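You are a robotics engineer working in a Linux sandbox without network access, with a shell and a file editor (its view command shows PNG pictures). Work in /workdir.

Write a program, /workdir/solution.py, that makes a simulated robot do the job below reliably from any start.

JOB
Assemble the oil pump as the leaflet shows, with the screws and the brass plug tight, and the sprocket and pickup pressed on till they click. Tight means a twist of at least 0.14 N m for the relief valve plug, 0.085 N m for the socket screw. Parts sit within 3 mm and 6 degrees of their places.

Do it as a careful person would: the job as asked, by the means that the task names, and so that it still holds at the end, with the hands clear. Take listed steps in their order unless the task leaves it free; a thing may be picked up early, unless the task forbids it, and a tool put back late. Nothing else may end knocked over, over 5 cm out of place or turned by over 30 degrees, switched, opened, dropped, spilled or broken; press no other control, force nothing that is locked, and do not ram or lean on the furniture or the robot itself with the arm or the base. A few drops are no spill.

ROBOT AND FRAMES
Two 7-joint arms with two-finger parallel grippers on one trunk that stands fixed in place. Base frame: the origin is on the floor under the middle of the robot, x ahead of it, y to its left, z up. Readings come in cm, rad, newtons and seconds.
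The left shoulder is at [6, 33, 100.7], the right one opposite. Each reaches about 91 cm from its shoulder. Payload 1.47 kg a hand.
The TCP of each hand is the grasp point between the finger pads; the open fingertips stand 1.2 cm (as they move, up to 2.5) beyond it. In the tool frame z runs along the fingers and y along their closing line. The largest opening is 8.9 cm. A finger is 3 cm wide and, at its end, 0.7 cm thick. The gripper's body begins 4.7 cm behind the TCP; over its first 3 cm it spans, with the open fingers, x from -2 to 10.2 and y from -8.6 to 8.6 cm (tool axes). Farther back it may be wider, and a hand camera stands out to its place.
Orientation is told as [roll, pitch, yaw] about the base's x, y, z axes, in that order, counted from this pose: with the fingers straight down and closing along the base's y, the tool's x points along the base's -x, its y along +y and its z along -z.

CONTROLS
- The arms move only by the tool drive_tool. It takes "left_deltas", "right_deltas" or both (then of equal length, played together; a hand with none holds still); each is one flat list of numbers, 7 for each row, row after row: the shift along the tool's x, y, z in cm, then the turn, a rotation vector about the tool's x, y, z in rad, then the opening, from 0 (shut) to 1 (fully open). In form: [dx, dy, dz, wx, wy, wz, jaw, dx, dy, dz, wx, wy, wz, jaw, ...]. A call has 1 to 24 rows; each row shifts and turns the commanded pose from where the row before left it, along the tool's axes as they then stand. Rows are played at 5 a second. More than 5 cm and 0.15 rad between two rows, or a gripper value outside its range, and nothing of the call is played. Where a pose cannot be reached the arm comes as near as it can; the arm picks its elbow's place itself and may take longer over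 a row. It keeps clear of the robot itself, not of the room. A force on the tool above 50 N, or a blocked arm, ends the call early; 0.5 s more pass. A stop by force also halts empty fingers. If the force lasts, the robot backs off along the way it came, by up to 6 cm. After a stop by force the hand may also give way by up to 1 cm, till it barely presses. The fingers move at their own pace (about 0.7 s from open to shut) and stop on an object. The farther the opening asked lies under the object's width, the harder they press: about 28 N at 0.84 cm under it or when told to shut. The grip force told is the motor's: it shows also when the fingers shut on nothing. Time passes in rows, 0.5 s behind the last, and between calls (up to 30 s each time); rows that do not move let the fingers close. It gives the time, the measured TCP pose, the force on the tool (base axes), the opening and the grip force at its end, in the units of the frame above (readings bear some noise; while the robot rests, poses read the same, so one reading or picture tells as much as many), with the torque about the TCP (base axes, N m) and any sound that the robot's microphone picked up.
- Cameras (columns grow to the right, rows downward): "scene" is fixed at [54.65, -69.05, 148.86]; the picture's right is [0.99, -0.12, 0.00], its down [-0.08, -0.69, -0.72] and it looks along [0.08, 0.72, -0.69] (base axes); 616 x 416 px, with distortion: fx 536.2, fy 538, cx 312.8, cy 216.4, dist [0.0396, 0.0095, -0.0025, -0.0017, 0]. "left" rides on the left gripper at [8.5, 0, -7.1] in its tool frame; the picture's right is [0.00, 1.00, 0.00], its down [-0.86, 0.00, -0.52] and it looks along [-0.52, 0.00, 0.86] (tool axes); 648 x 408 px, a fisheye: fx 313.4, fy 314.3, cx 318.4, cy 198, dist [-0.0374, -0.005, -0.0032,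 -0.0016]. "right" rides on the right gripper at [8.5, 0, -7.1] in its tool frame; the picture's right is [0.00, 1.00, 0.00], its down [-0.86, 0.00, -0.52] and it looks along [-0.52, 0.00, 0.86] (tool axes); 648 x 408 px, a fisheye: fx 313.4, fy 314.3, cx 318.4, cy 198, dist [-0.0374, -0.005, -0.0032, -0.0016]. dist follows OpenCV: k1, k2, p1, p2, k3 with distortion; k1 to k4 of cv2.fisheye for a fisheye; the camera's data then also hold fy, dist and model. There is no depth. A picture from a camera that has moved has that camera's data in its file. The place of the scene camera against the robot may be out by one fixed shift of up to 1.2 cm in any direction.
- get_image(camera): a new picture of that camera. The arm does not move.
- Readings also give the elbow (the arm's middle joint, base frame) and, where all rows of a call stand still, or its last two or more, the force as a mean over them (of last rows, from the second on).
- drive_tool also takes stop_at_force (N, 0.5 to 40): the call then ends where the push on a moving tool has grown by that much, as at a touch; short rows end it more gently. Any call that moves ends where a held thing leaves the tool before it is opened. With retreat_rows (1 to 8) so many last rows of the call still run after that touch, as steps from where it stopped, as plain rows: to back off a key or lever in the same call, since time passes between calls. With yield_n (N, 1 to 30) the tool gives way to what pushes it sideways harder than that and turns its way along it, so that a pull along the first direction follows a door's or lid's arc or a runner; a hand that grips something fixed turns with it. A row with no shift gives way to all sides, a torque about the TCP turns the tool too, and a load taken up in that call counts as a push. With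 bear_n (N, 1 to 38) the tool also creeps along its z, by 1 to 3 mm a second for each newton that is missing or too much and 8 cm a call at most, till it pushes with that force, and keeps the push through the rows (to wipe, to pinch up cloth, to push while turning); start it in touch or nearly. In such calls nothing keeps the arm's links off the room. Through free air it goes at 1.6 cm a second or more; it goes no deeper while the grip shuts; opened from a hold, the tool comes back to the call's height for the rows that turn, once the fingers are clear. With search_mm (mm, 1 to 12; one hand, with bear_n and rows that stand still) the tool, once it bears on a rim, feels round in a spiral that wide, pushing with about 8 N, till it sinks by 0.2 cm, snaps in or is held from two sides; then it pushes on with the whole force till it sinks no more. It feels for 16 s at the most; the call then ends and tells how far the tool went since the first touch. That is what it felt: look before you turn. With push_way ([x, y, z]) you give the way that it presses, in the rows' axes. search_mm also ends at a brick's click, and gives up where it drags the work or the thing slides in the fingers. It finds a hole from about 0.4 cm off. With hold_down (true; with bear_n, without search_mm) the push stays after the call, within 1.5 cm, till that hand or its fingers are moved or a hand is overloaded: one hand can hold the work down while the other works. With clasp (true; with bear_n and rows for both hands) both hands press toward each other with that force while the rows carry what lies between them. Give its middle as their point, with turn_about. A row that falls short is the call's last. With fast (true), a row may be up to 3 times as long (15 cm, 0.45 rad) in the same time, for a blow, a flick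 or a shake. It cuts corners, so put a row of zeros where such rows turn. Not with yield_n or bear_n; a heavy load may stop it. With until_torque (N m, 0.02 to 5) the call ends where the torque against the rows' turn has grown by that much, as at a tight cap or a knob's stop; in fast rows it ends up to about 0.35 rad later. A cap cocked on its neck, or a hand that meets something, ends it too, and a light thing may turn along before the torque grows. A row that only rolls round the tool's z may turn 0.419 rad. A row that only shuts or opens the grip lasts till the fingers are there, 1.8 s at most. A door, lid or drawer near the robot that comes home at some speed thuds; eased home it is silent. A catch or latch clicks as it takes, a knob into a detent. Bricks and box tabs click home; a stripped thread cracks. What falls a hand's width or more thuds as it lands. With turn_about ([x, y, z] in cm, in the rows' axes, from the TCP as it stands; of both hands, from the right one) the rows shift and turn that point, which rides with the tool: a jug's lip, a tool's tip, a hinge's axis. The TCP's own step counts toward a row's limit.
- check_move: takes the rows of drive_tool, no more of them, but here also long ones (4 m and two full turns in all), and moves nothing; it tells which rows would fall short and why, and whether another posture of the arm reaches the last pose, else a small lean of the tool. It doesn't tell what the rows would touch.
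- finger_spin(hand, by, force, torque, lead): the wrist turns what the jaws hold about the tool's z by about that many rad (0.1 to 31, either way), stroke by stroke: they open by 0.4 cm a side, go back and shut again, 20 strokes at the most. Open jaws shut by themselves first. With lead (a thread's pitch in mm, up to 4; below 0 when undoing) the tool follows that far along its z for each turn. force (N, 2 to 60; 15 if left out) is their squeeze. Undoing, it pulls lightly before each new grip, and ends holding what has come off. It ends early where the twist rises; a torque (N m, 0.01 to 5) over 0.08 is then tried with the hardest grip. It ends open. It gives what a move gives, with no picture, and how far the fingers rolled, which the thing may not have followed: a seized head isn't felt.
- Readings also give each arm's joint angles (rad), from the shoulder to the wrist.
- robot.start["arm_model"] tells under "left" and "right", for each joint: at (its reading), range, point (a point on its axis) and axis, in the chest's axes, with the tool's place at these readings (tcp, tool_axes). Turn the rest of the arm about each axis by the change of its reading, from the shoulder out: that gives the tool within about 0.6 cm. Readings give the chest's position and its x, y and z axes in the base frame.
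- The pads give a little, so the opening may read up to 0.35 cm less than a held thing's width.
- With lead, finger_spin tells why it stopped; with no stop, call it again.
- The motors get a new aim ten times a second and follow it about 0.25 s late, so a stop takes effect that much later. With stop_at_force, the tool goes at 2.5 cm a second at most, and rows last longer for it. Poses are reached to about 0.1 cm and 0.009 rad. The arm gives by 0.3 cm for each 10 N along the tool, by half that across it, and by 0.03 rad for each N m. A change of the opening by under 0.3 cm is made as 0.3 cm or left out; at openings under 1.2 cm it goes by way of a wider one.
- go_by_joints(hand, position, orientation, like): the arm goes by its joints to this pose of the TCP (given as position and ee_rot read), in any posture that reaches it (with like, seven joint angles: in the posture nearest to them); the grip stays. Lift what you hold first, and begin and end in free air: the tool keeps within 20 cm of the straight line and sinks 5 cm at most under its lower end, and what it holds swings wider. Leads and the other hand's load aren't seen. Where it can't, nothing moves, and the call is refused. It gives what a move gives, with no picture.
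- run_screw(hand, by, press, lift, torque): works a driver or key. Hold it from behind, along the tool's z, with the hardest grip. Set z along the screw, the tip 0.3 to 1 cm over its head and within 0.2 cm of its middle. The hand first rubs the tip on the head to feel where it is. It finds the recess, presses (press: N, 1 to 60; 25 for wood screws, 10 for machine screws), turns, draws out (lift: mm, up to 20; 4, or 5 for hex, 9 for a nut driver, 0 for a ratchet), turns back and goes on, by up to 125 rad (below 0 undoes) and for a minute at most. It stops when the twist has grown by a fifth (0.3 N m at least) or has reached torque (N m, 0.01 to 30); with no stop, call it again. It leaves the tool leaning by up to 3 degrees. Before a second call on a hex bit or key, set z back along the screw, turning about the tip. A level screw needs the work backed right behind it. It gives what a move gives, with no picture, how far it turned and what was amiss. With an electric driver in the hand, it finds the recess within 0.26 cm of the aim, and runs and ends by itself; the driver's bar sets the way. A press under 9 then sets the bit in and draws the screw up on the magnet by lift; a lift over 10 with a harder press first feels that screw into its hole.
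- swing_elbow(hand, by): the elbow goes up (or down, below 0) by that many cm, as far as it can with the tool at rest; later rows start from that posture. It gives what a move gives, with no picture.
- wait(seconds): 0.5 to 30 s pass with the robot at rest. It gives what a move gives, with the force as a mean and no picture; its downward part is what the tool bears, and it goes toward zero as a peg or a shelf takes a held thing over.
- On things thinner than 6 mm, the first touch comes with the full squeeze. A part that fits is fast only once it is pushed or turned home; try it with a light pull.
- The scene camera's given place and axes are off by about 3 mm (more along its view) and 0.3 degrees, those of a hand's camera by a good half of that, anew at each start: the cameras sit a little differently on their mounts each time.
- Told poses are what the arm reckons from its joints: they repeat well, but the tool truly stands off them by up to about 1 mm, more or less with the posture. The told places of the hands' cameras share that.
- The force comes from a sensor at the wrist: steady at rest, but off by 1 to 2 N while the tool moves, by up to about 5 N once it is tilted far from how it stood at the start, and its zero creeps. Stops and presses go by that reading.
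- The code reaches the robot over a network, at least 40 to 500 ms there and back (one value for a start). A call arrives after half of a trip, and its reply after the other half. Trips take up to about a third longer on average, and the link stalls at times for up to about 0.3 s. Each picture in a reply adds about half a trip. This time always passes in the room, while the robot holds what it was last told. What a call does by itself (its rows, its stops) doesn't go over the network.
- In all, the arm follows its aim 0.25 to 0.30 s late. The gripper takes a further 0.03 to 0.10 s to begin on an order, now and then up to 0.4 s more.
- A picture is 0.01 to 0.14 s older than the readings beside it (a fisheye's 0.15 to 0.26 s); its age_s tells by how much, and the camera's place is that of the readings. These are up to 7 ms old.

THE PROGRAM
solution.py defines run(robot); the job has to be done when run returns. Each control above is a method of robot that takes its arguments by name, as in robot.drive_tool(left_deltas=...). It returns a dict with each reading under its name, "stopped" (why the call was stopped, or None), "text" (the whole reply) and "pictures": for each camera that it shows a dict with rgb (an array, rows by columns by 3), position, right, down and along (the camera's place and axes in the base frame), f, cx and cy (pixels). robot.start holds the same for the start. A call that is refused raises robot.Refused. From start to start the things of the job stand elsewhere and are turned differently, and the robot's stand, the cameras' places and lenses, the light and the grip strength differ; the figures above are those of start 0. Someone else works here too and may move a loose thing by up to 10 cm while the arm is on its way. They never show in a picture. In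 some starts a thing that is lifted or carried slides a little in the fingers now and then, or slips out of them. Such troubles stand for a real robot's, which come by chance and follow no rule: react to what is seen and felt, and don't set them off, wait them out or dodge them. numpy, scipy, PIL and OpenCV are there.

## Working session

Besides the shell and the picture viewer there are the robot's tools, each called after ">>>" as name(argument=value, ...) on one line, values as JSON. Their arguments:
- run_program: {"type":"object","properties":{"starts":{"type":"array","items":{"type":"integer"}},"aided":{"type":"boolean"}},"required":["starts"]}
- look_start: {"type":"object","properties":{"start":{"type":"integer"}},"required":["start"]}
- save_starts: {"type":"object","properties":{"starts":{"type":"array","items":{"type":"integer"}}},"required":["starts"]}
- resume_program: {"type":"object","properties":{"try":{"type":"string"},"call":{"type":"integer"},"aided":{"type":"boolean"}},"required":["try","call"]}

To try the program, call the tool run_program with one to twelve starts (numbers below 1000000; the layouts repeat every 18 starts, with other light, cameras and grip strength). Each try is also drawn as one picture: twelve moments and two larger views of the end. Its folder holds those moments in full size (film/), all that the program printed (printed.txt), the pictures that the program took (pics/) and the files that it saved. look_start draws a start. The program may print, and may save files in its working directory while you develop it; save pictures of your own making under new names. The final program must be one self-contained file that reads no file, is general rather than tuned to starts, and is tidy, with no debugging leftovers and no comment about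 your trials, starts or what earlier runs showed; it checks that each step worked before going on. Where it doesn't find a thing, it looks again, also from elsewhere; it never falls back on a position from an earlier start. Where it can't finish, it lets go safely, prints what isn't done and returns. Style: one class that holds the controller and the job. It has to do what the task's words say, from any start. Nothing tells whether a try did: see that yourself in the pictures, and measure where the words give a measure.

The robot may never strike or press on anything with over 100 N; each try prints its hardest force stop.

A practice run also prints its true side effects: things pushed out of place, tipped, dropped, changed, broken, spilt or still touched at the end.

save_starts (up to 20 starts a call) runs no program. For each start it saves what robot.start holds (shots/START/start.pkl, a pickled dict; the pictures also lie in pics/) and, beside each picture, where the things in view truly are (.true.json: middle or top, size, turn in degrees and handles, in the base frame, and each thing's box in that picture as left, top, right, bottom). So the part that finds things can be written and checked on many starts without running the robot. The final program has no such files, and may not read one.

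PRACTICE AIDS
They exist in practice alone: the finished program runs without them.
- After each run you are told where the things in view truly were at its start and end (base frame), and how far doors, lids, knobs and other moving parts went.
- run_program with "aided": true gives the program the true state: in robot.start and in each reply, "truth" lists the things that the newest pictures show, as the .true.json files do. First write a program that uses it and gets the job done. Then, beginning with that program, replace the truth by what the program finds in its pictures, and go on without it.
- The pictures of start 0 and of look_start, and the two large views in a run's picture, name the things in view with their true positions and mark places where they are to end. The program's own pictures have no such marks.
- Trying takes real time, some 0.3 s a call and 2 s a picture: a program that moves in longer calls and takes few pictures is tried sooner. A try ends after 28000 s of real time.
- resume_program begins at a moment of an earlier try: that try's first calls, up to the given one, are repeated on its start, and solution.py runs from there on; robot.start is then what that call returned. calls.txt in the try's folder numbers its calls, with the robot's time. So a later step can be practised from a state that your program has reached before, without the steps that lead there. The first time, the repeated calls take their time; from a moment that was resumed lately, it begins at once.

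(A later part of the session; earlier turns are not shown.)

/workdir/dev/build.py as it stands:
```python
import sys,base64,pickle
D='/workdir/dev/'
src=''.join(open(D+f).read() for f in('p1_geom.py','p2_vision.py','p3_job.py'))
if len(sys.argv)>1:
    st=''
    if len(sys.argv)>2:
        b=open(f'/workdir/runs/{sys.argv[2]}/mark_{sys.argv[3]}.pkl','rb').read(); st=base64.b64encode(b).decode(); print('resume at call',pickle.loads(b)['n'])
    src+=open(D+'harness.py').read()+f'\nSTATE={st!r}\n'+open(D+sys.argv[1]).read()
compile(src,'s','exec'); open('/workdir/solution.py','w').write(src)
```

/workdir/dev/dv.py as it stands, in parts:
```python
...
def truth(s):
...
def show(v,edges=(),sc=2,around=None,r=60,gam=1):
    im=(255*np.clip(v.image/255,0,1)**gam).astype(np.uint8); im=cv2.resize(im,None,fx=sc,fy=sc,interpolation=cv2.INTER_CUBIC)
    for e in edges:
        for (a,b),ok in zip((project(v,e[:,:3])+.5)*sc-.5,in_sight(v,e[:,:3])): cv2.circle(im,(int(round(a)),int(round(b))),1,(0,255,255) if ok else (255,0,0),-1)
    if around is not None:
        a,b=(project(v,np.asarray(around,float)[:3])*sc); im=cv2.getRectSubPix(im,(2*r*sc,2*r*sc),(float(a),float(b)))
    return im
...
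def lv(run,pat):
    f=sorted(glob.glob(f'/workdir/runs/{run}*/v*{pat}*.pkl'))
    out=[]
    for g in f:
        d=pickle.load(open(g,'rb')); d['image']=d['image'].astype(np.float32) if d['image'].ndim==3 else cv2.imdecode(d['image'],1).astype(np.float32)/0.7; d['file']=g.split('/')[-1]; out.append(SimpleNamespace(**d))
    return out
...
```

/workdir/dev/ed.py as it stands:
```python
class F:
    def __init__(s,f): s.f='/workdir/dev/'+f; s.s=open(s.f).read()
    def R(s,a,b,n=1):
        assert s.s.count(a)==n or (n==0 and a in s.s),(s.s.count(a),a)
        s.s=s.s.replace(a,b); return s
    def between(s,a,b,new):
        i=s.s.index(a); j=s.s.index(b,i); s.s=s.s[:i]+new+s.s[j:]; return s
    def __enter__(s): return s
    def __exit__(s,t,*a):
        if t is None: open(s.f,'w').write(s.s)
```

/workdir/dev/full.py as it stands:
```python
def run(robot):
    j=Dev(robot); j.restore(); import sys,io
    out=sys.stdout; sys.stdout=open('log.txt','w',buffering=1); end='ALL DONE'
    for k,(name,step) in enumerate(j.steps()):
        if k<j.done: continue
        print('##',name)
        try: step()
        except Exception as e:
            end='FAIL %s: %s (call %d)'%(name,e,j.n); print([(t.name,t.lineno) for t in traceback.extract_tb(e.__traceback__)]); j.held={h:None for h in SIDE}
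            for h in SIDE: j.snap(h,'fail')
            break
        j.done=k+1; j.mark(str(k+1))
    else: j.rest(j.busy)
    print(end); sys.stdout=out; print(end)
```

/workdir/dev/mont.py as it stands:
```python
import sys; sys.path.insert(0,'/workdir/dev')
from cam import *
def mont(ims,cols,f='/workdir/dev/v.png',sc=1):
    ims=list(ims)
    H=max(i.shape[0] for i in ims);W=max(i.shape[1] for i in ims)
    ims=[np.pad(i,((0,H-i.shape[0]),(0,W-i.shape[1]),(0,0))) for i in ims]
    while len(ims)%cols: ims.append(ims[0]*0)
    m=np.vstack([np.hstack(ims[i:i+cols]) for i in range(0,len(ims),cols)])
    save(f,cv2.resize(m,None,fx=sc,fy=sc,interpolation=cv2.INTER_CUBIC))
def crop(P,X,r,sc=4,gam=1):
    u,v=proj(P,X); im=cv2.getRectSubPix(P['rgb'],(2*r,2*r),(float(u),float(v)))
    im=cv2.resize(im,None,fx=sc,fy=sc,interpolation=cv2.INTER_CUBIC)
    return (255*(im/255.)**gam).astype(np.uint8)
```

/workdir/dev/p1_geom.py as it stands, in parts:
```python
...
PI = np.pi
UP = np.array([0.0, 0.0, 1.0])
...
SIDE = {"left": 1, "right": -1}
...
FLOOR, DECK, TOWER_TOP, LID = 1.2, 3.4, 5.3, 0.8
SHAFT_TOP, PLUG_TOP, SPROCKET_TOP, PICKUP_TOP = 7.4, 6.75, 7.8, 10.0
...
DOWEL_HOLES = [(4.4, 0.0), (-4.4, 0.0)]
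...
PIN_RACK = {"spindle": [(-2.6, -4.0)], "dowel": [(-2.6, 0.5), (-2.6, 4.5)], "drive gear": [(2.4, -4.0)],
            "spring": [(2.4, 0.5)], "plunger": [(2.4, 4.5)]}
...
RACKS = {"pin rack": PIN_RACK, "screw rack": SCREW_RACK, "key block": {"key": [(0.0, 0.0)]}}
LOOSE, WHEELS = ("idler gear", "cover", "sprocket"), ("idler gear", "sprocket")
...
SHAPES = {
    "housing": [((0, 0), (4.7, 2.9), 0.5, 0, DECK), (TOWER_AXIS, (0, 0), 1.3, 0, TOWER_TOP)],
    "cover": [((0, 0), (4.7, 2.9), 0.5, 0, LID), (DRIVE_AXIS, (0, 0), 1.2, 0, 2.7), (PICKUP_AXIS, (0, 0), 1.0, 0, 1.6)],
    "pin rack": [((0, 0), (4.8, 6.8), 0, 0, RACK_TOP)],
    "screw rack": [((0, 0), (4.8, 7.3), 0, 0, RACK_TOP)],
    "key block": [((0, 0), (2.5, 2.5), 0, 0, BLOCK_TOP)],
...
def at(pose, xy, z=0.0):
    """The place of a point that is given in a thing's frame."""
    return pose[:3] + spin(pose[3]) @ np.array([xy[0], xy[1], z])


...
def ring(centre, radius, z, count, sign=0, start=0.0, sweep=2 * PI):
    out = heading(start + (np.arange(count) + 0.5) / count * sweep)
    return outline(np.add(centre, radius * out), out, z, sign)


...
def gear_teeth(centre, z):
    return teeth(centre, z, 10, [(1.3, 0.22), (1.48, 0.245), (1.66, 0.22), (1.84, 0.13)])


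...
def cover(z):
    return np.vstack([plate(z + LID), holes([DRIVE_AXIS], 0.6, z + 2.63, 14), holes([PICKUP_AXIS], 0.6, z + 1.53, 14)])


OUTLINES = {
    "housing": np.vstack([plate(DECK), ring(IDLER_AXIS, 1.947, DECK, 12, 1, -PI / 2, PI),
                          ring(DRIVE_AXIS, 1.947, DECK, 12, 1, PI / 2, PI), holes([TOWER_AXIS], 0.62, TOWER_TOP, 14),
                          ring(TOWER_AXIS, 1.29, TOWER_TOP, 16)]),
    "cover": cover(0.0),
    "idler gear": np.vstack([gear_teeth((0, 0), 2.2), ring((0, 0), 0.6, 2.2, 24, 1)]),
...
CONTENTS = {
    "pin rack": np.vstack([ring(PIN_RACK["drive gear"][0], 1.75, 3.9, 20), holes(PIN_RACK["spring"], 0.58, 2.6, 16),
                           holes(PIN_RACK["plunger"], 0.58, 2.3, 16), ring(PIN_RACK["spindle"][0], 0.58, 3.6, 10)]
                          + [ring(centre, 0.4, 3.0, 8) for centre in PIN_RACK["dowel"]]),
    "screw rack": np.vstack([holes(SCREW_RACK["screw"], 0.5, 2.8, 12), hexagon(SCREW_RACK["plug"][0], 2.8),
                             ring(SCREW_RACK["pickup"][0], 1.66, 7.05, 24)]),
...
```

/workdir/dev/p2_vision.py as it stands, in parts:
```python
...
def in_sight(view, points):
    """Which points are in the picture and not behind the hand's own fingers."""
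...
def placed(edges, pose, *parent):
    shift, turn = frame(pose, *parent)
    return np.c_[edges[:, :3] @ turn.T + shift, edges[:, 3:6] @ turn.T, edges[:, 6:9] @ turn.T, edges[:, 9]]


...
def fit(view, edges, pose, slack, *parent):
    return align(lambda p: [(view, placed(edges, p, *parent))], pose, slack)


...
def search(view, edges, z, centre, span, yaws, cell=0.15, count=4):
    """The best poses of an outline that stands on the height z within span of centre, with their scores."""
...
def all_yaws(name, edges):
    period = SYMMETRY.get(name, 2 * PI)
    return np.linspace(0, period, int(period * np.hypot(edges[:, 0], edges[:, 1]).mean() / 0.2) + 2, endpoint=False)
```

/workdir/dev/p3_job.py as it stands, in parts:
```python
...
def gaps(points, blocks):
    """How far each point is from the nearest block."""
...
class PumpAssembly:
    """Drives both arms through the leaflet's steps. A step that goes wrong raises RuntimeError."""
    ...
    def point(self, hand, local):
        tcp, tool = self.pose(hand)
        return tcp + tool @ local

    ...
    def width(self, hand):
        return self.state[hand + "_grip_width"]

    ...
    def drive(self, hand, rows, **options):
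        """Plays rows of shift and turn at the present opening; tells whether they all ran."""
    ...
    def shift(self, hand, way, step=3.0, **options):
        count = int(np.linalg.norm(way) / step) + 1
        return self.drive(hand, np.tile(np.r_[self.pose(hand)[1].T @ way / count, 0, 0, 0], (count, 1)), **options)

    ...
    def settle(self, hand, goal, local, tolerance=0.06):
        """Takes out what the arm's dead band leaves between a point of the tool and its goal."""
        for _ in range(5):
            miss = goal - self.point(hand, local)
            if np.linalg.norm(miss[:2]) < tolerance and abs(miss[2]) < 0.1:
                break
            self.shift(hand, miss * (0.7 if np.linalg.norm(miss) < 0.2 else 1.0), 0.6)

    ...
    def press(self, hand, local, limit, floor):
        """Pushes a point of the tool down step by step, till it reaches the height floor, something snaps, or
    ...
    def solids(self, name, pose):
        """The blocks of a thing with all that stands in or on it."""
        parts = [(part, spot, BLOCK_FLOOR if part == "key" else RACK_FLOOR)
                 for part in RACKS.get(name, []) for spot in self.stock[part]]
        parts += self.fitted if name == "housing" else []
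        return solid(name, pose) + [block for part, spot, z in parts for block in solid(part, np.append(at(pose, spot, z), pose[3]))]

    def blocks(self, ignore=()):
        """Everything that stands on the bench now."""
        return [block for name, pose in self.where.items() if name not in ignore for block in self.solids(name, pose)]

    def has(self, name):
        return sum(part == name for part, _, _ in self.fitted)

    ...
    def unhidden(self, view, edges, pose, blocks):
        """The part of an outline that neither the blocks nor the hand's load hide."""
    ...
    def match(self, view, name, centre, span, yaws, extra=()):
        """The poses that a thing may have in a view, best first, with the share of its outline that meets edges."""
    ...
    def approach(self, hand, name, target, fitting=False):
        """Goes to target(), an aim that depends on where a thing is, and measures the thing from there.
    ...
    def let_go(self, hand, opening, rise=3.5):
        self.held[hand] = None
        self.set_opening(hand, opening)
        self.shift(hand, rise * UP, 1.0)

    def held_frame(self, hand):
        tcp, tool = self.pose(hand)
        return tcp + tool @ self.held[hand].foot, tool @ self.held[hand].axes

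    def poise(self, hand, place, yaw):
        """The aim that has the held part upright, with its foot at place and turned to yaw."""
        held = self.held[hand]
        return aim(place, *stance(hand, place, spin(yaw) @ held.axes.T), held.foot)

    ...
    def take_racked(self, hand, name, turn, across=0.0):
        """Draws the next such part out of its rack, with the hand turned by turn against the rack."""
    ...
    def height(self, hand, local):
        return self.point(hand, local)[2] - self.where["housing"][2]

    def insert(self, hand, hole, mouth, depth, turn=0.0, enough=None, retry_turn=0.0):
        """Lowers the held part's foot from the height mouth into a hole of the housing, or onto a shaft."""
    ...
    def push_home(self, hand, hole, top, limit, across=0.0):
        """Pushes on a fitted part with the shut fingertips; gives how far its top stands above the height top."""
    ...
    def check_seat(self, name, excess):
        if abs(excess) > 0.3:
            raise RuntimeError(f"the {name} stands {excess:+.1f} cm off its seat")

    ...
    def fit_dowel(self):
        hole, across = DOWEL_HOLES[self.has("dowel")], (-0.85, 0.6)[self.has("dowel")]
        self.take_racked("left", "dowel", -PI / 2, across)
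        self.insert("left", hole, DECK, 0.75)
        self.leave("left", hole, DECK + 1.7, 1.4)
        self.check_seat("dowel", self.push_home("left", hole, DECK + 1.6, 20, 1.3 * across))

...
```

>>> resume_program(try="024_start100", call=206, aided=true)

```text
start 100: the program ran to its end; ended at 481 s after 86 calls; force stops 0; side effects: none; picture: runs/025_start100/film.png
truly, at the start (base frame, cm): pump housing middle [64.6, -1.1, 76.7], turned -81.0 degrees; dowel pin middle [59.0, 23.0, 75.9], turned -90.0 degrees; dowel pin middle [59.0, 19.0, 75.9], turned -90.0 degrees; idler spindle middle [59.0, 14.5, 76.2], turned -90.0 degrees; idler gear middle [78.1, 12.8, 75.1], turned -76.0 degrees; drive gear middle [64.0, 14.5, 78.2], turned -90.0 degrees; relief plunger middle [64.0, 23.0, 75.6], turned -90.0 degrees; relief spring middle [64.0, 19.0, 75.8], turned -90.0 degrees; pump cover middle [71.5, 22.1, 75.3], turned -90.0 degrees; socket screw middle [58.9, -18.1, 75.8], turned -90.0 degrees; socket screw middle [58.9, -21.7, 75.8], turned -90.0 degrees; socket screw middle [58.9, -25.3, 75.8], turned -90.0 degrees; socket screw middle [58.9, -28.9, 75.8], turned -90.0 degrees; relief valve plug middle [63.9, -18.7, 75.8], turned -90.0 degrees; drive sprocket middle [77.0, -9.8, 74.8], turned -72.0 degrees; oil pickup middle [63.9, -23.9, 77.9], turned -90.0 degrees
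truly, at the end (base frame, cm): pump housing middle [60.1, -2.0, 76.7], turned -90.0 degrees; dowel pin middle [60.1, 3.7, 77.6], turned -90.0 degrees; dowel pin middle [60.1, -5.1, 77.6], turned -84.0 degrees; idler spindle middle [60.1, -2.3, 75.8], turned -91.0 degrees; idler gear middle [60.1, -2.3, 76.3], turned 119.0 degrees; drive gear middle [60.1, 0.9, 77.9], turned -63.0 degrees; relief plunger middle [64.0, 23.0, 75.6], turned -90.0 degrees; relief spring middle [64.0, 19.0, 75.8], turned -90.0 degrees; pump cover middle [71.5, 22.1, 75.3], turned -90.0 degrees; socket screw middle [58.9, -18.1, 75.8], turned -90.0 degrees; socket screw middle [58.9, -21.7, 75.8], turned -90.0 degrees; socket screw middle [58.9, -25.3, 75.8], turned -90.0 degrees; socket screw middle [58.9, -28.9, 75.8], turned -90.0 degrees; relief valve plug middle [63.9, -18.7, 75.8], turned -90.0 degrees; drive sprocket middle [77.0, -9.8, 74.8], turned -72.0 degrees; oil pickup middle [63.9, -23.9, 77.9], turned -90.0 degrees
an [ 0.5 -0. ]
      [-4.37  0.    3.33] F [-1.2  -1.08  3.47] T [-0.12 -0.   -0.01] lean [ 0.5 -0. ]
      [-4.36  0.01  3.33] F [-0.83 -0.6   5.82] T [-0.06  0.01 -0.01] lean [0.8 0.3]
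      [-4.41 -0.02  3.03] F [-0.22  0.51  7.  ] T [-0.01 -0.05 -0.02] lean [0.7 0.2]
      [-4.41 -0.02  2.98] F [-0.39  0.15  8.17] T [-0.06 -0.05 -0.01] lean [0.7 0.3]
      [-4.43 -0.03  2.89] F [0.53 1.78 9.55] T [ 0.03 -0.08 -0.01] lean [1.  0.7]
      [-4.42 -0.04  2.78] F [-0.02  0.52 12.27] T [-0.05 -0.03 -0.01] lean [ 0.5 -0. ]
      [-4.43 -0.01  2.68] F [ 0.44  0.92 14.1 ] T [ 0.01 -0.05 -0.01] lean [0.7 0.2]
      [-4.43 -0.01  2.68] F [ 0.02  0.04 15.98] T [-0.01 -0.05 -0.02] lean [0.7 0.2]
      [-4.43 -0.01  2.68] F [-0.   0.7  0.5] T [-0.03 -0.08 -0.02] lean [0.7 0.2]
   press 16 3.33 -> 2.68 [0.7 0.  0.5]
  truth in pump housing [60.1, -2.0, 76.7] 0 -90.0
  truth in dowel pin [60.1, 3.7, 77.9] 1 -90.0
  truth in dowel pin [60.1, -5.1, 77.6] 4 -84.0
   leave dowel [-0.02  0.03  2.68] 0.81
  truth left pump housing [60.1, -2.0, 76.7] 0 -90.0
  truth left dowel pin [60.1, 3.7, 77.9] 1 -90.0
  truth left dowel pin [60.1, -5.1, 77.6] 4 -84.0
    match[276] housing 1.0 [60.   -0.61 74.06 -1.57] 0.92 1.10
      [278 463s] drive_tool stopped in row 9 (left hand): touch 
      [-4.4   0.1   4.95] F [-0.9  -0.8   3.36] T [-0.08 -0.06  0.  ] lean [-0.2 -0. ]
      [-4.4   0.11  4.95] F [-0.37  0.01  5.38] T [-0.06 -0.03 -0.02] lean [-0.   0.4]
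      [-4.39  0.1   4.95] F [-0.09  0.27  8.8 ] T [-0.05 -0.06  0.  ] lean [-0.   0.2]
      [-4.39  0.12  4.93] F [-1.02 -1.64 12.94] T [-0.12 -0.03 -0.01] lean [-0.   0.2]
      [-4.4   0.06  4.91] F [-0.07 -0.45 15.78] T [-0.1  -0.07 -0.01] lean [0.4 0.7]
      [-4.39  0.03  4.77] F [-0.24 -0.45 18.37] T [-0.1  -0.05 -0.02] lean [0. 0.]
      [-4.41  0.04  4.69] F [ 0.1  -0.08 21.41] T [-0.08 -0.07 -0.02] lean [0.2 0.4]
      [-4.4   0.04  4.68] F [-0.23 -0.85 27.1 ] T [-0.1  -0.07 -0.01] lean [0. 0.]
      [-4.41  0.04  4.68] F [-0.59 -0.51 32.01] T [-0.14 -0.06 -0.02] lean [0.2 0.5]
      [-4.4   0.04  4.68] F [-0.25 -1.15 38.13] T [-0.16 -0.08 -0.14] lean [0.5 0.7]
      [-4.41  0.05  4.67] F [-0.39 -0.51 40.64] T [-0.13 -0.11  0.01] lean [0.2 0.4]
      [-4.4   0.02  4.72] F [-0.6 -0.   1.1] T [-0.03 -0.08 -0.01] lean [ 0.  -0.2]
   press 40 4.96 -> 4.72 [0.  0.6 1.1]
  truth poked pump housing [60.1, -2.0, 76.7] 0 -90.0
  truth poked dowel pin [60.1, 3.7, 77.6] 2 -90.0
  truth poked dowel pin [60.1, -5.1, 77.6] 4 -84.0
```

```bash
cd /workdir/runs && head -42 025_start100/printed.txt | cut -c1-150; grep -n "truth\|dowel" 022_start4/printed.txt | head
```

```text
    match[211] housing 1.0 [60.02 -0.6  74.04 -1.58] 0.97 1.33
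      [214 383s] drive_tool stopped in row 8 (left hand): touch 
      [ 4.41 -0.03  5.2 ] F [-0.21  0.68  2.92] T [-0.03 -0.11 -0.01] lean [0.01 0.6 ]
      [ 4.4  -0.03  5.2 ] F [-0.1   0.75  5.68] T [ 0.03 -0.12 -0.01] lean [-0.2  0. ]
      [ 4.41 -0.03  5.19] F [-0.5  -0.89  9.28] T [-0.02 -0.11 -0.02] lean [0.2 0.1]
      [ 4.39 -0.02  5.19] F [-0.08 -0.14 12.14] T [ 0.   -0.17  0.  ] lean [0.5 0.5]
      [ 4.39 -0.02  5.19] F [ 0.34  0.52 15.27] T [ 0.01 -0.21  0.  ] lean [0.91 0.99]
      [ 4.38 -0.01  5.18] F [-0.62  0.1  19.07] T [-0.02 -0.25 -0.01] lean [0.31 1.4 ]
      [4.37 0.03 4.99] F [ 0.    1.3  21.27] T [ 0.02 -0.3   0.  ] lean [0.2 1. ]
      [4.37 0.03 4.96] F [-0.48  0.89 25.53] T [ 0.   -0.31 -0.01] lean [0.01 0.7 ]
      [4.36 0.03 4.96] F [ 0.57  1.29 29.65] T [ 0.01 -0.4   0.01] lean [0.71 1.19]
      [4.38 0.   4.7 ] F [ 0.51  0.78 33.22] T [ 0.06 -0.41  0.  ] lean [0.41 1.  ]
      [4.37 0.   4.7 ] F [-0.5  -0.72 38.65] T [ 0.03 -0.51 -0.11] lean [0.7 0.5]
      [4.38 0.01 4.7 ] F [-0.38 -0.05 39.68] T [ 0.06 -0.51  0.02] lean [0.2 0.7]
      [ 4.41 -0.01  4.75] F [ 0.1 -0.1  2.2] T [-0.01 -0.05 -0.01] lean [0. 0.]
   press 40 5.21 -> 4.75 [-0.1 -0.1  2.2]
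  truth poked pump housing [60.1, -2.0, 76.7] 0 -90.0
  truth poked dowel pin [59.0, 23.0, 75.9] 0 -90.0
  truth poked dowel pin [60.1, -5.1, 77.6] 4 -84.0
    match[232] pin rack 1.0 [61.43 18.56 74.1  -0.  ] 1.00 1.38
   grip left dowel 0.81 [1.33 0.09 0.61] [-0.07  0.    3.92]
    match[245] housing 1.0 [60.02 -0.6  74.09 -1.58] 0.90 1.09
  truth over pump housing [60.1, -2.0, 76.7] 0 -90.0
  truth over dowel pin [60.2, 3.7, 79.6] 2 -90.0
  truth over dowel pin [60.1, -5.1, 77.6] 4 -84.0
== mark over call 252 t 431.2
      [-4.35 -0.03  3.74] F [-0.26  0.29  0.02] T [-0.03 -0.03  0.  ] lean [ 0.5 -0. ]
      [254 435s] drive_tool stopped in row 6 (left hand): touch 
      [-4.36  0.    3.33] F [-0.3  0.6  0.2] T [-0.05 -0.02  0.  ] lean [ 0.5 -0. ]
      [-4.37  0.    3.33] F [-1.2  -1.08  3.47] T [-0.12 -0.   -0.01] lean [ 0.5 -0. ]
      [-4.36  0.01  3.33] F [-0.83 -0.6   5.82] T [-0.06  0.01 -0.01] lean [0.8 0.3]
      [-4.41 -0.02  3.03] F [-0.22  0.51  7.  ] T [-0.01 -0.05 -0.02] lean [0.7 0.2]
      [-4.41 -0.02  2.98] F [-0.39  0.15  8.17] T [-0.06 -0.05 -0.01] lean [0.7 0.3]
      [-4.43 -0.03  2.89] F [0.53 1.78 9.55] T [ 0.03 -0.08 -0.01] lean [1.  0.7]
      [-4.42 -0.04  2.78] F [-0.02  0.52 12.27] T [-0.05 -0.03 -0.01] lean [ 0.5 -0. ]
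      [-4.43 -0.01  2.68] F [ 0.44  0.92 14.1 ] T [ 0.01 -0.05 -0.01] lean [0.7 0.2]
      [-4.43 -0.01  2.68] F [ 0.02  0.04 15.98] T [-0.01 -0.05 -0.02] lean [0.7 0.2]
      [-4.43 -0.01  2.68] F [-0.   0.7  0.5] T [-0.03 -0.08 -0.02] lean [0.7 0.2]
   press 16 3.33 -> 2.68 [0.7 0.  0.5]
  truth in pump housing [60.1, -2.0, 76.7] 0 -90.0
  truth in dowel pin [60.1, 3.7, 77.9] 1 -90.0
  truth in dowel pin [60.1, -5.1, 77.6] 4 -84.0
```

```bash
cd /workdir/dev && cat > /tmp/a.py <<'E'
exec(open('/workdir/dev/dv.py').read())
class R: start={}
ims=[]
for r in ('024_start100','024_start101','024_start102','024_start103'):
    for v in lv(r,'')[:9]:
        if abs(v.tcp[2]-93.3)>0.5 or v.tcp[1]>-5: continue
        j=PumpAssembly(R()); x,y=v.tcp[:2]
        out=[]
        for pose,score in search(v,np.vstack([OUTLINES['key block'],CONTENTS['key block']]),74,[x+7,y],(20,16),all_yaws('key block',OUTLINES['key block']),0.14,4):
            seen=j.unhidden(v,OUTLINES['key block'],pose,j.solids('key block',pose))
            f,s=fit(v,seen,pose,[1,1,0.2,0.2])
            f2,s2=fit(v,CONTENTS['key block'],f,[0.4,0.4,0,0.1])
            out.append('%s sc %.2f sh %.2f hd %.2f'%(f.round(1),score,s,s2))
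        print(r,v.file,v.tcp.round()); print('   '+'\n   '.join(out[:3]))
        ims.append(show(v,[placed(np.vstack([OUTLINES['key block'],CONTENTS['key block']]),np.array([75.55,-26.5,74,0]))],2,[75.55,-26.5,79],75))
mont(ims,4)
E
python3 /tmp/a.py
```

```text
024_start100 v0010_.pkl [ 64. -23.  93.]
   [ 75.4 -26.4  74.7  -0. ] sc 0.79 sh 0.88 hd 0.50
   [ 74.  -26.4  74.8  -0. ] sc 0.50 sh 0.63 hd 0.50
   [ 64.  -27.5  74.    1.6] sc 0.46 sh 0.55 hd 0.43
024_start101 v0010_.pkl [ 64. -23.  93.]
   [ 75.4 -26.2  74.8  -0. ] sc 0.78 sh 0.92 hd 0.48
   [ 74.2 -26.2  74.8   0. ] sc 0.46 sh 0.64 hd 0.47
   [ 75.5 -25.4  74.    0. ] sc 0.43 sh 0.38 hd 0.21
024_start102 v0010_.pkl [ 64. -23.  93.]
   [ 75.1 -26.4  74.6  -0. ] sc 0.70 sh 0.94 hd 0.41
   [ 74.  -26.3  74.7  -0. ] sc 0.46 sh 0.65 hd 0.45
   [ 75.2 -25.5  74.    0. ] sc 0.42 sh 0.39 hd 0.43
024_start102 v0024_.pkl [ 67. -10.  93.]
   [ 75.3 -26.5  73.9  -0. ] sc 0.54 sh 0.83 hd 0.59
   [ 75.3 -24.7  73.9   0. ] sc 0.50 sh 0.55 hd 0.38
   [ 75.2 -23.8  73.7   0.1] sc 0.49 sh 0.34 hd 0.40
024_start102 v0027_.pkl [ 67. -26.  93.]
   [ 75.3 -26.5  73.9   0. ] sc 0.64 sh 0.98 hd 0.71
   [ 74.2 -26.6  73.8   0. ] sc 0.47 sh 0.68 hd 0.40
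   [ 75.3 -25.6  74.    0. ] sc 0.40 sh 0.45 hd 0.60
024_start102 v0035_.pkl [ 56. -20.  93.]
   [ 75.1 -26.4  74.    0. ] sc 0.48 sh 0.78 hd 0.51
   [ 72.6 -25.6  76.4  -0. ] sc 0.42 sh 0.63 hd 0.37
   [ 63.  -27.2  74.3  -0. ] sc 0.39 sh 0.40 hd 0.34
024_start103 v0010_.pkl [ 64. -23.  93.]
   [ 75.4 -26.3  74.8  -0. ] sc 0.76 sh 0.98 hd 0.48
   [ 75.6 -25.4  74.   -0. ] sc 0.46 sh 0.38 hd 0.36
   [ 76.  -24.4  72.4  -0. ] sc 0.45 sh 0.42 hd 0.24
```

View /workdir/dev/v.png

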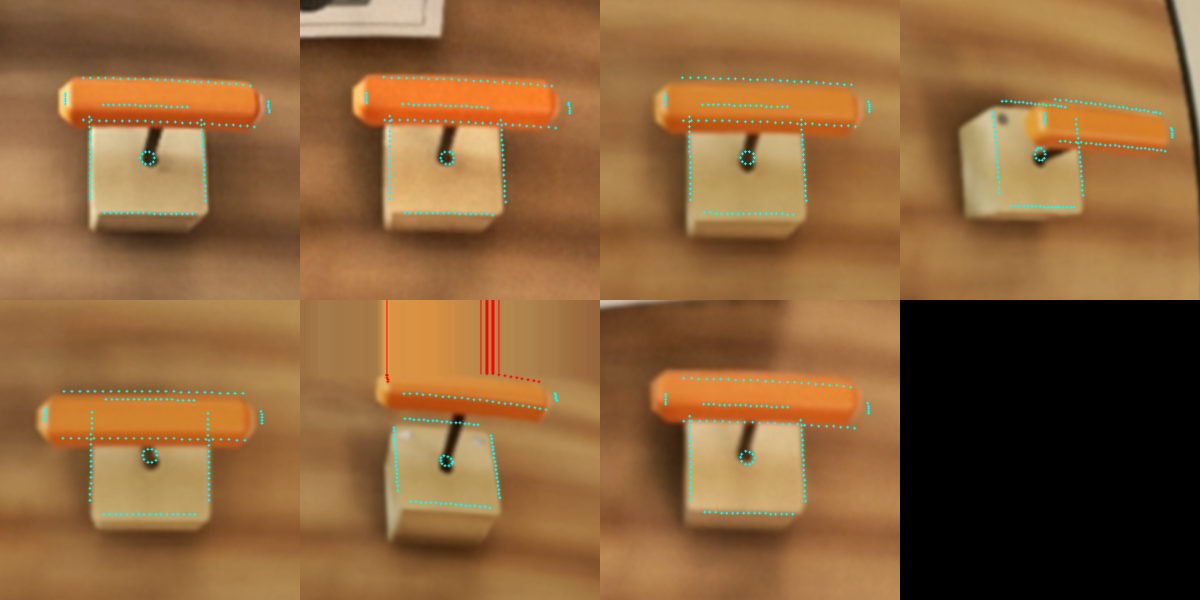

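```bash
cd /workdir/dev && cat > /tmp/e.py <<'E'
import sys; sys.path.insert(0,'/workdir/dev')
from ed import F
with F('p1_geom.py') as f:
    f.R('"drive gear": [(1.92, 1.0, 3.2), (0.6, 0, 7.0)]','"drive gear": [(1.92, 0.8, 3.0), (0.6, 0, 7.0)]')
    f.R('ring(PIN_RACK["drive gear"][0], 1.75, 3.9, 20)','ring(PIN_RACK["drive gear"][0], 1.75, 3.7, 20)')
    f.R('SHAFT_TOP, PLUG_TOP, SPROCKET_TOP, PICKUP_TOP = 7.4, 6.75, 7.8, 10.0','DOWEL_TOP, SHAFT_TOP, PLUG_TOP, SPROCKET_TOP, PICKUP_TOP = 4.8, 7.4, 6.75, 7.8, 10.0')
with F('p3_job.py') as f:
    f.R('''        edges = np.vstack([cover(DECK) if name == "housing" and self.has("cover") else OUTLINES[name], *extra])
''','''        edges = cover(DECK) if name == "housing" and self.has("cover") else OUTLINES[name]
''')
    f.R('''        for pose, score in search(view, edges, self.bench[view.hand], centre, span, yaws, *((0.1, 1) if near else (0.14, 4))):
''','''        for pose, score in search(view, np.vstack([edges, *extra]), self.bench[view.hand], centre, span, yaws,
                                  *((0.1, 1) if near else (0.14, 4))):
''')
    f.R('seen = edges if extra else self.unhidden(','seen = self.unhidden(')
    f.between('    def insert(self','    def push_home','''    def insert(self, hand, hole, mouth, depth, turn=0.0, lodged=None, retry_turn=0.0):
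        """Lowers the held part's foot by depth from the height mouth into a hole of the housing, or onto a shaft.
        It counts as being in its place once it is in by lodged."""
        held, lodged = self.held[hand], depth / 2 if lodged is None else lodged

        def target(z):
            pose = self.where["housing"]
            return self.poise(hand, at(pose, hole, z), pose[3] + turn)

        def entered():
            return mouth - self.height(hand, held.foot)

        for _ in range(3):
            self.approach(hand, "housing", lambda: target(max(mouth, DECK) + 1.0), fitting=True)
            self.shift(hand, target(mouth + 0.3).goal - self.point(hand, held.foot), 0.6, stop_at_force=8)
            self.settle(hand, target(mouth + 0.3).goal, held.foot)
            self.shift(hand, (entered() - depth) * UP, 0.15, stop_at_force=6)
            for force in (9, 14):
                if entered() < depth - 0.2:
                    self.press(hand, held.foot, force, self.where["housing"][2] + mouth - depth + 0.1)
                if entered() < lodged and force < 10:
                    self.drive(hand, np.zeros((3, 6)), bear_n=10, search_mm=3)
                if entered() < lodged:
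                    break
            else:
                return
            self.shift(hand, (entered() + 0.5) * UP, 0.3)
            turn += retry_turn
        raise RuntimeError(f"the {held.name} does not go into its place")

    def leave(self, hand, hole, top, opening):
        """Lets go of the part that has been fitted with its top at this height."""
        held = self.held[hand]
        dragged = (self.point(hand, held.foot) - at(self.where["housing"], hole))[:2]
        if np.linalg.norm(dragged) > 0.2:
            self.where["housing"] = self.where["housing"] + np.append(dragged, [0, 0])
        self.fitted.append((held.name, hole, top - max(shape[4] for shape in SHAPES[held.name])))
        self.shift(hand, 0.1 * UP)
        self.let_go(hand, opening)

''')
    f.R('gear_teeth((0, 0), 3.2), [0.15, 0.03, 0.03, 0.2, 0, 0]','gear_teeth((0, 0), 3.0), [0.15, 0.03, 0.03, 0.2, 0, 0]')
    f.between('    def fit_dowel','    def fit_in_tower','''    def fit_dowel(self):
        hole, across = DOWEL_HOLES[self.has("dowel")], (-0.85, 0.0)[self.has("dowel")]
        self.take_racked("left", "dowel", -PI / 2, across)
        self.insert("left", hole, DECK, 0.8, lodged=0.25)
        self.leave("left", hole, DOWEL_TOP + 0.4, 1.4)
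        self.check_seat("dowel", self.push_home("left", hole, DOWEL_TOP, 42, 1.3 * across))

''')
    f.R('TOWER_TOP, 0.1, -PI / 2, enough=-0.1)','TOWER_TOP, 0.1, -PI / 2, lodged=-0.1)')
    f.R('SHAFT_TOP, 1.1, -PI / 2, enough=0.8)','SHAFT_TOP, 1.05, -PI / 2)')
    f.R('DECK + 1.6, 1.2, -PI / 2, enough=0.8)','DECK + 1.6, 1.15, -PI / 2)')
with F('harness.py') as f:
    f.R('''            if stop or extra: print(''','''            self.watch(r)
            if stop or extra: print(''')
    f.R('''    def look(self, hand):''','''    TN = {'spindle': 'idler spindle', 'dowel': 'dowel pin', 'plunger': 'relief plunger', 'spring': 'relief spring', 'cover': 'pump cover', 'screw': 'socket screw',
          'plug': 'relief valve plug', 'sprocket': 'drive sprocket', 'pickup': 'oil pickup', 'key': 't-handle hex key', 'housing': 'pump housing'}
    def watch(self, r):
        T = r.get('truth') or []
        seen = vars(self).setdefault('seen', {})
        for hand, h in self.held.items():
            ts = [t for t in T if h and t['name'] == self.TN.get(h.name, h.name)]
            if ts:
                o, ax = self.held_frame(hand); c = o + ax[:, 2] * max(s[4] for s in SHAPES[h.name]) / 2
                t = min(ts, key=lambda t: np.linalg.norm(t['centre'] - c)); d = (t['centre'] - c) @ self.pose(hand)[1]
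                if not hasattr(h, 'last') or np.linalg.norm(d - h.last[0]) > 0.22 or abs(t['tilt'] - h.last[1]) > 3:
                    print('      true[%d %.0fs]' % (self.n, r['clock']), h.name, d, 'tilt', t['tilt'], 'w', self.width(hand), 'F', r[hand + '_gripper_force']); h.last = d, t['tilt']
        for t in T:
            if t['name'] in ('pump housing', 'pump cover', 'idler gear', 'drive sprocket') and not any(h and self.TN.get(h.name, h.name) == t['name'] for h in self.held.values()):
                c = np.array(t['centre']); old = seen.setdefault(t['name'], c)
                if np.linalg.norm(c - old) > 1.0 and min(np.linalg.norm(c - self.pose(h)[0]) for h in SIDE) > 9: print('      MOVED[%d %.0fs]' % (self.n, r['clock']), t['name'], old, c)
                seen[t['name']] = c
    def look(self, hand):''')
E
python3 /tmp/e.py && cat > /tmp/a.py <<'E'
exec(open('/workdir/dev/dv.py').read())
class R: start={}
for r in ('024_start100','024_start101','024_start102','024_start103'):
    j=PumpAssembly(R()); ms=[]
    for v in lv(r,'')[:3]:
        x,y=v.tcp[:2]
        for name in RACKS: ms+=j.match(v,name,[x+7,y],(20,16),all_yaws(name,OUTLINES[name]),[CONTENTS[name]])
    print(r)
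    for name in RACKS: print('  ',name,' | '.join('%s %.2f %.2f'%(m.pose.round(1),m.share,m.merit) for m in sorted(ms,key=lambda m:-m.merit) if m.name==name)[:170])
E
python3 /tmp/a.py
```

```text
024_start100
   pin rack [61.5 18.7 73.9  0. ] 1.00 1.40 | [ 61.7 -24.1  73.7  -0. ] 0.80 1.04 | [ 61.7 -23.2  73.7   3.1] 0.79 1.02 | [ 87.6 -12.   73.9   2.9] 0.65 0.81 | [61.6 19.5 73.9  3.1] 
   screw rack [ 61.7 -23.7  73.6  -0. ] 1.00 1.45 | [61.6 18.1 73.9  0. ] 0.78 1.02 | [61.6 19.2 73.9  0. ] 0.78 1.01 | [ 61.7 -27.4  73.7   6.3] 0.62 0.83 | [ 61.7 -24.7  73.7  -0. ] 
   key block [ 75.4 -26.4  74.7  -0. ] 0.88 1.28 | [65.4  0.4 73.3  0.1] 0.73 0.92 | [ 74.  -26.4  74.8  -0. ] 0.63 0.88 | [65.5 -0.5 73.3  0.2] 0.67 0.87 | [ 64.  -27.5  74.    1.6] 
024_start101
   pin rack [61.6 18.3 74.1 -0. ] 1.00 1.41 | [ 61.6 -23.9  73.8   0. ] 0.85 1.11 | [ 61.6 -22.9  73.8   3.1] 0.79 1.04 | [87.3 -8.8 74.7  3.1] 0.82 0.99 | [62.5 18.3 74.1  3.2] 0.61
   screw rack [ 61.6 -23.4  73.8   0. ] 1.00 1.46 | [61.6 17.8 74.2 -0. ] 0.77 1.00 | [61.6 18.8 74.2 -0. ] 0.78 1.00 | [ 61.6 -24.6  73.9   3.1] 0.61 0.80 | [ 88.6 -15.8  72.6   3.2] 
   key block [ 75.4 -26.2  74.8  -0. ] 0.92 1.31 | [ 74.2 -26.2  74.8   0. ] 0.64 0.87 | [ 64.  -27.4  74.1   1.6] 0.52 0.73 | [64.6 13.  72.6  3.1] 0.52 0.70 | [79.  26.2 74.1  0. ] 
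024_start102
   pin rack [61.6 18.6 74.1  0. ] 0.99 1.41 | [ 61.4 -24.   74.   -0. ] 0.82 1.07 | [ 61.4 -23.   74.    3.1] 0.78 0.99 | [62.6 18.6 74.1  3.1] 0.66 0.89 | [61.6 19.5 74.2  3.1] 0.65
   screw rack [ 61.4 -23.5  73.9  -0. ] 1.00 1.44 | [61.6 19.2 74.2  0. ] 0.78 1.03 | [61.6 18.1 74.2  0. ] 0.76 0.98 | [ 61.4 -27.2  74.    6.3] 0.58 0.77 | [61.6 16.2 74.2  6.3] 0.58
   key block [ 75.1 -26.4  74.6  -0. ] 0.94 1.29 | [ 74.  -26.3  74.7  -0. ] 0.65 0.87 | [74.6  2.9 73.8  2.9] 0.51 0.73 | [63.9 22.8 72.2  1.6] 0.54 0.72 | [ 63.7 -27.3  74.    1.6] 
024_start103
   pin rack [61.7 18.4 74.1  0. ] 1.00 1.42 | [ 61.6 -23.8  74.3  -0. ] 0.84 1.09 | [ 61.6 -22.8  74.3   3.1] 0.79 1.02 | [61.7 19.2 74.1  3.1] 0.68 0.91 | [62.6 18.4 74.1  3.1] 0.69
   screw rack [ 61.6 -23.3  74.3  -0. ] 1.00 1.44 | [61.7 18.9 74.1  0. ] 0.81 1.04 | [61.7 17.8 74.1  0. ] 0.78 1.02 | [ 61.6 -24.3  74.3   3.1] 0.62 0.82 | [ 61.6 -27.   74.3  -0. ] 
   key block [ 75.4 -26.3  74.8  -0. ] 0.98 1.36 | [70.5 -0.3 75.4  1.2] 0.60 0.80 | [ 74.3 -26.3  74.9  -0. ] 0.58 0.79 | [64.  22.5 72.5  1.6] 0.54 0.71 | [64.  14.6 73.2  1.6] 0.44
```

```bash
cd /workdir/dev && grep -h "match.*\(sprocket\|idler\|housing\|cover\) 20" ../runs/024_start10*/log.txt | sort -k2,2 -s | awk '{print $2,$3,$(NF-1),$NF}' | tr '\n' ';' ; cat > /tmp/a.py <<'E'
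exec(open('/workdir/dev/dv.py').read())
class R: start={}
ims=[]
for r in ('024_start100','024_start101','024_start102','024_start103'):
    j=PumpAssembly(R()); T=truth(int(r[-3:]))
    for v in lv(r,'')[:3]:
        if not in_sight(v,T['sprocket'][None,:3])[0]: continue
        m=j.match(v,'sprocket',T['sprocket'],1.0,all_yaws('sprocket',OUTLINES['sprocket']))
        if not m: continue
        m=m[0]; print(r,v.file,m.pose,T['sprocket'],m.share,m.merit)
        ims.append(show(v,[],5,m.pose[:3]+0.5*UP,30)); ims.append(show(v,[placed(OUTLINES['sprocket'],m.pose)],5,m.pose[:3]+0.5*UP,30))
mont(ims[:12],4)
E
python3 /tmp/a.py
```

```text
cover 20 0.93 1.39;cover 20 0.97 1.43;cover 20 0.78 0.95;cover 20 0.95 1.43;cover 20 0.72 0.88;cover 20 0.99 1.44;housing 20 0.91 1.35;housing 20 0.94 1.38;housing 20 0.89 1.33;housing 20 0.74 1.20;sprocket 20 0.46 0.68;sprocket 20 0.89 1.21;sprocket 20 0.81 1.07;sprocket 20 0.53 0.75;sprocket 20 0.81 1.12;sprocket 20 0.82 1.10;sprocket 20 0.39 0.61;sprocket 20 0.55 0.80;sprocket 20 0.72 0.99;sprocket 20 0.52 0.74;sprocket 20 0.61 0.87;sprocket 20 0.62 0.89;024_start100 v0006_.pkl [76.861 -9.302 74.     0.025] [77.    -9.8   74.    -1.257] 0.7678571428571429 0.9893911268029895
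024_start100 v0010_.pkl [ 76.965 -10.135  74.      0.094] [77.    -9.8   74.    -1.257] 0.8947368421052632 1.2520382859204946
024_start100 v0013_.pkl [76.948 -9.849 74.     0.11 ] [77.    -9.8   74.    -1.257] 0.7796610169491526 1.0513883106789348
024_start101 v0006_.pkl [ 67.592 -10.628  74.     -0.053] [ 67.6  -10.3   74.    -1.85] 0.9814814814814815 1.2573350855597742
024_start101 v0010_.pkl [ 67.68  -10.262  74.     -0.049] [ 67.6  -10.3   74.    -1.85] 0.8305084745762712 1.143447701203621
024_start101 v0013_.pkl [ 67.702 -10.133  74.     -0.042] [ 67.6  -10.3   74.    -1.85] 0.8387096774193549 1.1384531211468483
024_start102 v0006_.pkl [ 73.622 -15.796  74.      0.237] [ 73.6   -16.     74.     -1.571] 0.5272727272727272 0.7666353843428871
024_start102 v0010_.pkl [ 73.341 -16.138  74.      0.224] [ 73.6   -16.     74.     -1.571] 0.532258064516129 0.8048607120590825
024_start102 v0013_.pkl [ 73.339 -15.928  74.      0.223] [ 73.6   -16.     74.     -1.571] 0.6896551724137931 0.9604077513875633
024_start103 v0006_.pkl [ 74.039 -16.917  74.      0.183] [ 73.8   -16.7    74.     -2.042] 0.8888888888888888 1.1203660153680377
024_start103 v0010_.pkl [ 74.009 -16.482  74.      0.209] [ 73.8   -16.7    74.     -2.042] 0.46774193548387094 0.7210948457640987
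024_start103 v0013_.pkl [ 73.965 -16.516  74.      0.227] [ 73.8   -16.7    74.     -2.042] 0.6071428571428571 0.8923542116369519
```

View /workdir/dev/v.png

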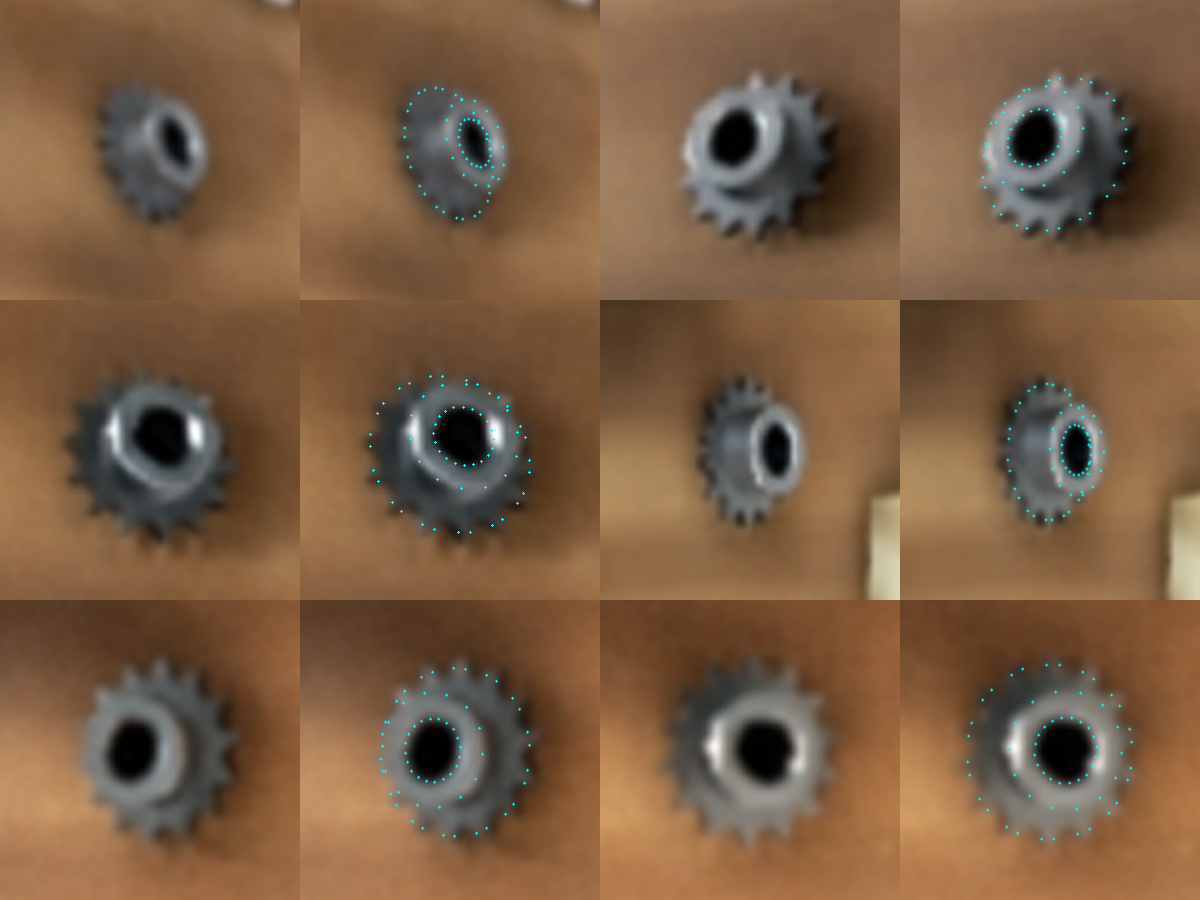

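```bash
cd /workdir/dev && cat > /tmp/e.py <<'E'
import sys; sys.path.insert(0,'/workdir/dev')
from ed import F
with F('p3_job.py') as f:
    f.R('''                if match.name in missing and match.merit > 0.86 and gaps(match.pose[:3] + 0.2 * UP, self.blocks()) > 1.0:
''','''                sure = match.merit > (0.83 if match.name in WHEELS else 1.05)
                if sure and match.name in missing and gaps(match.pose[:3] + 0.2 * UP, self.blocks()) > 1.0:
''')
E
python3 /tmp/e.py && python3 build.py full.py
```

```text
(no output)
```

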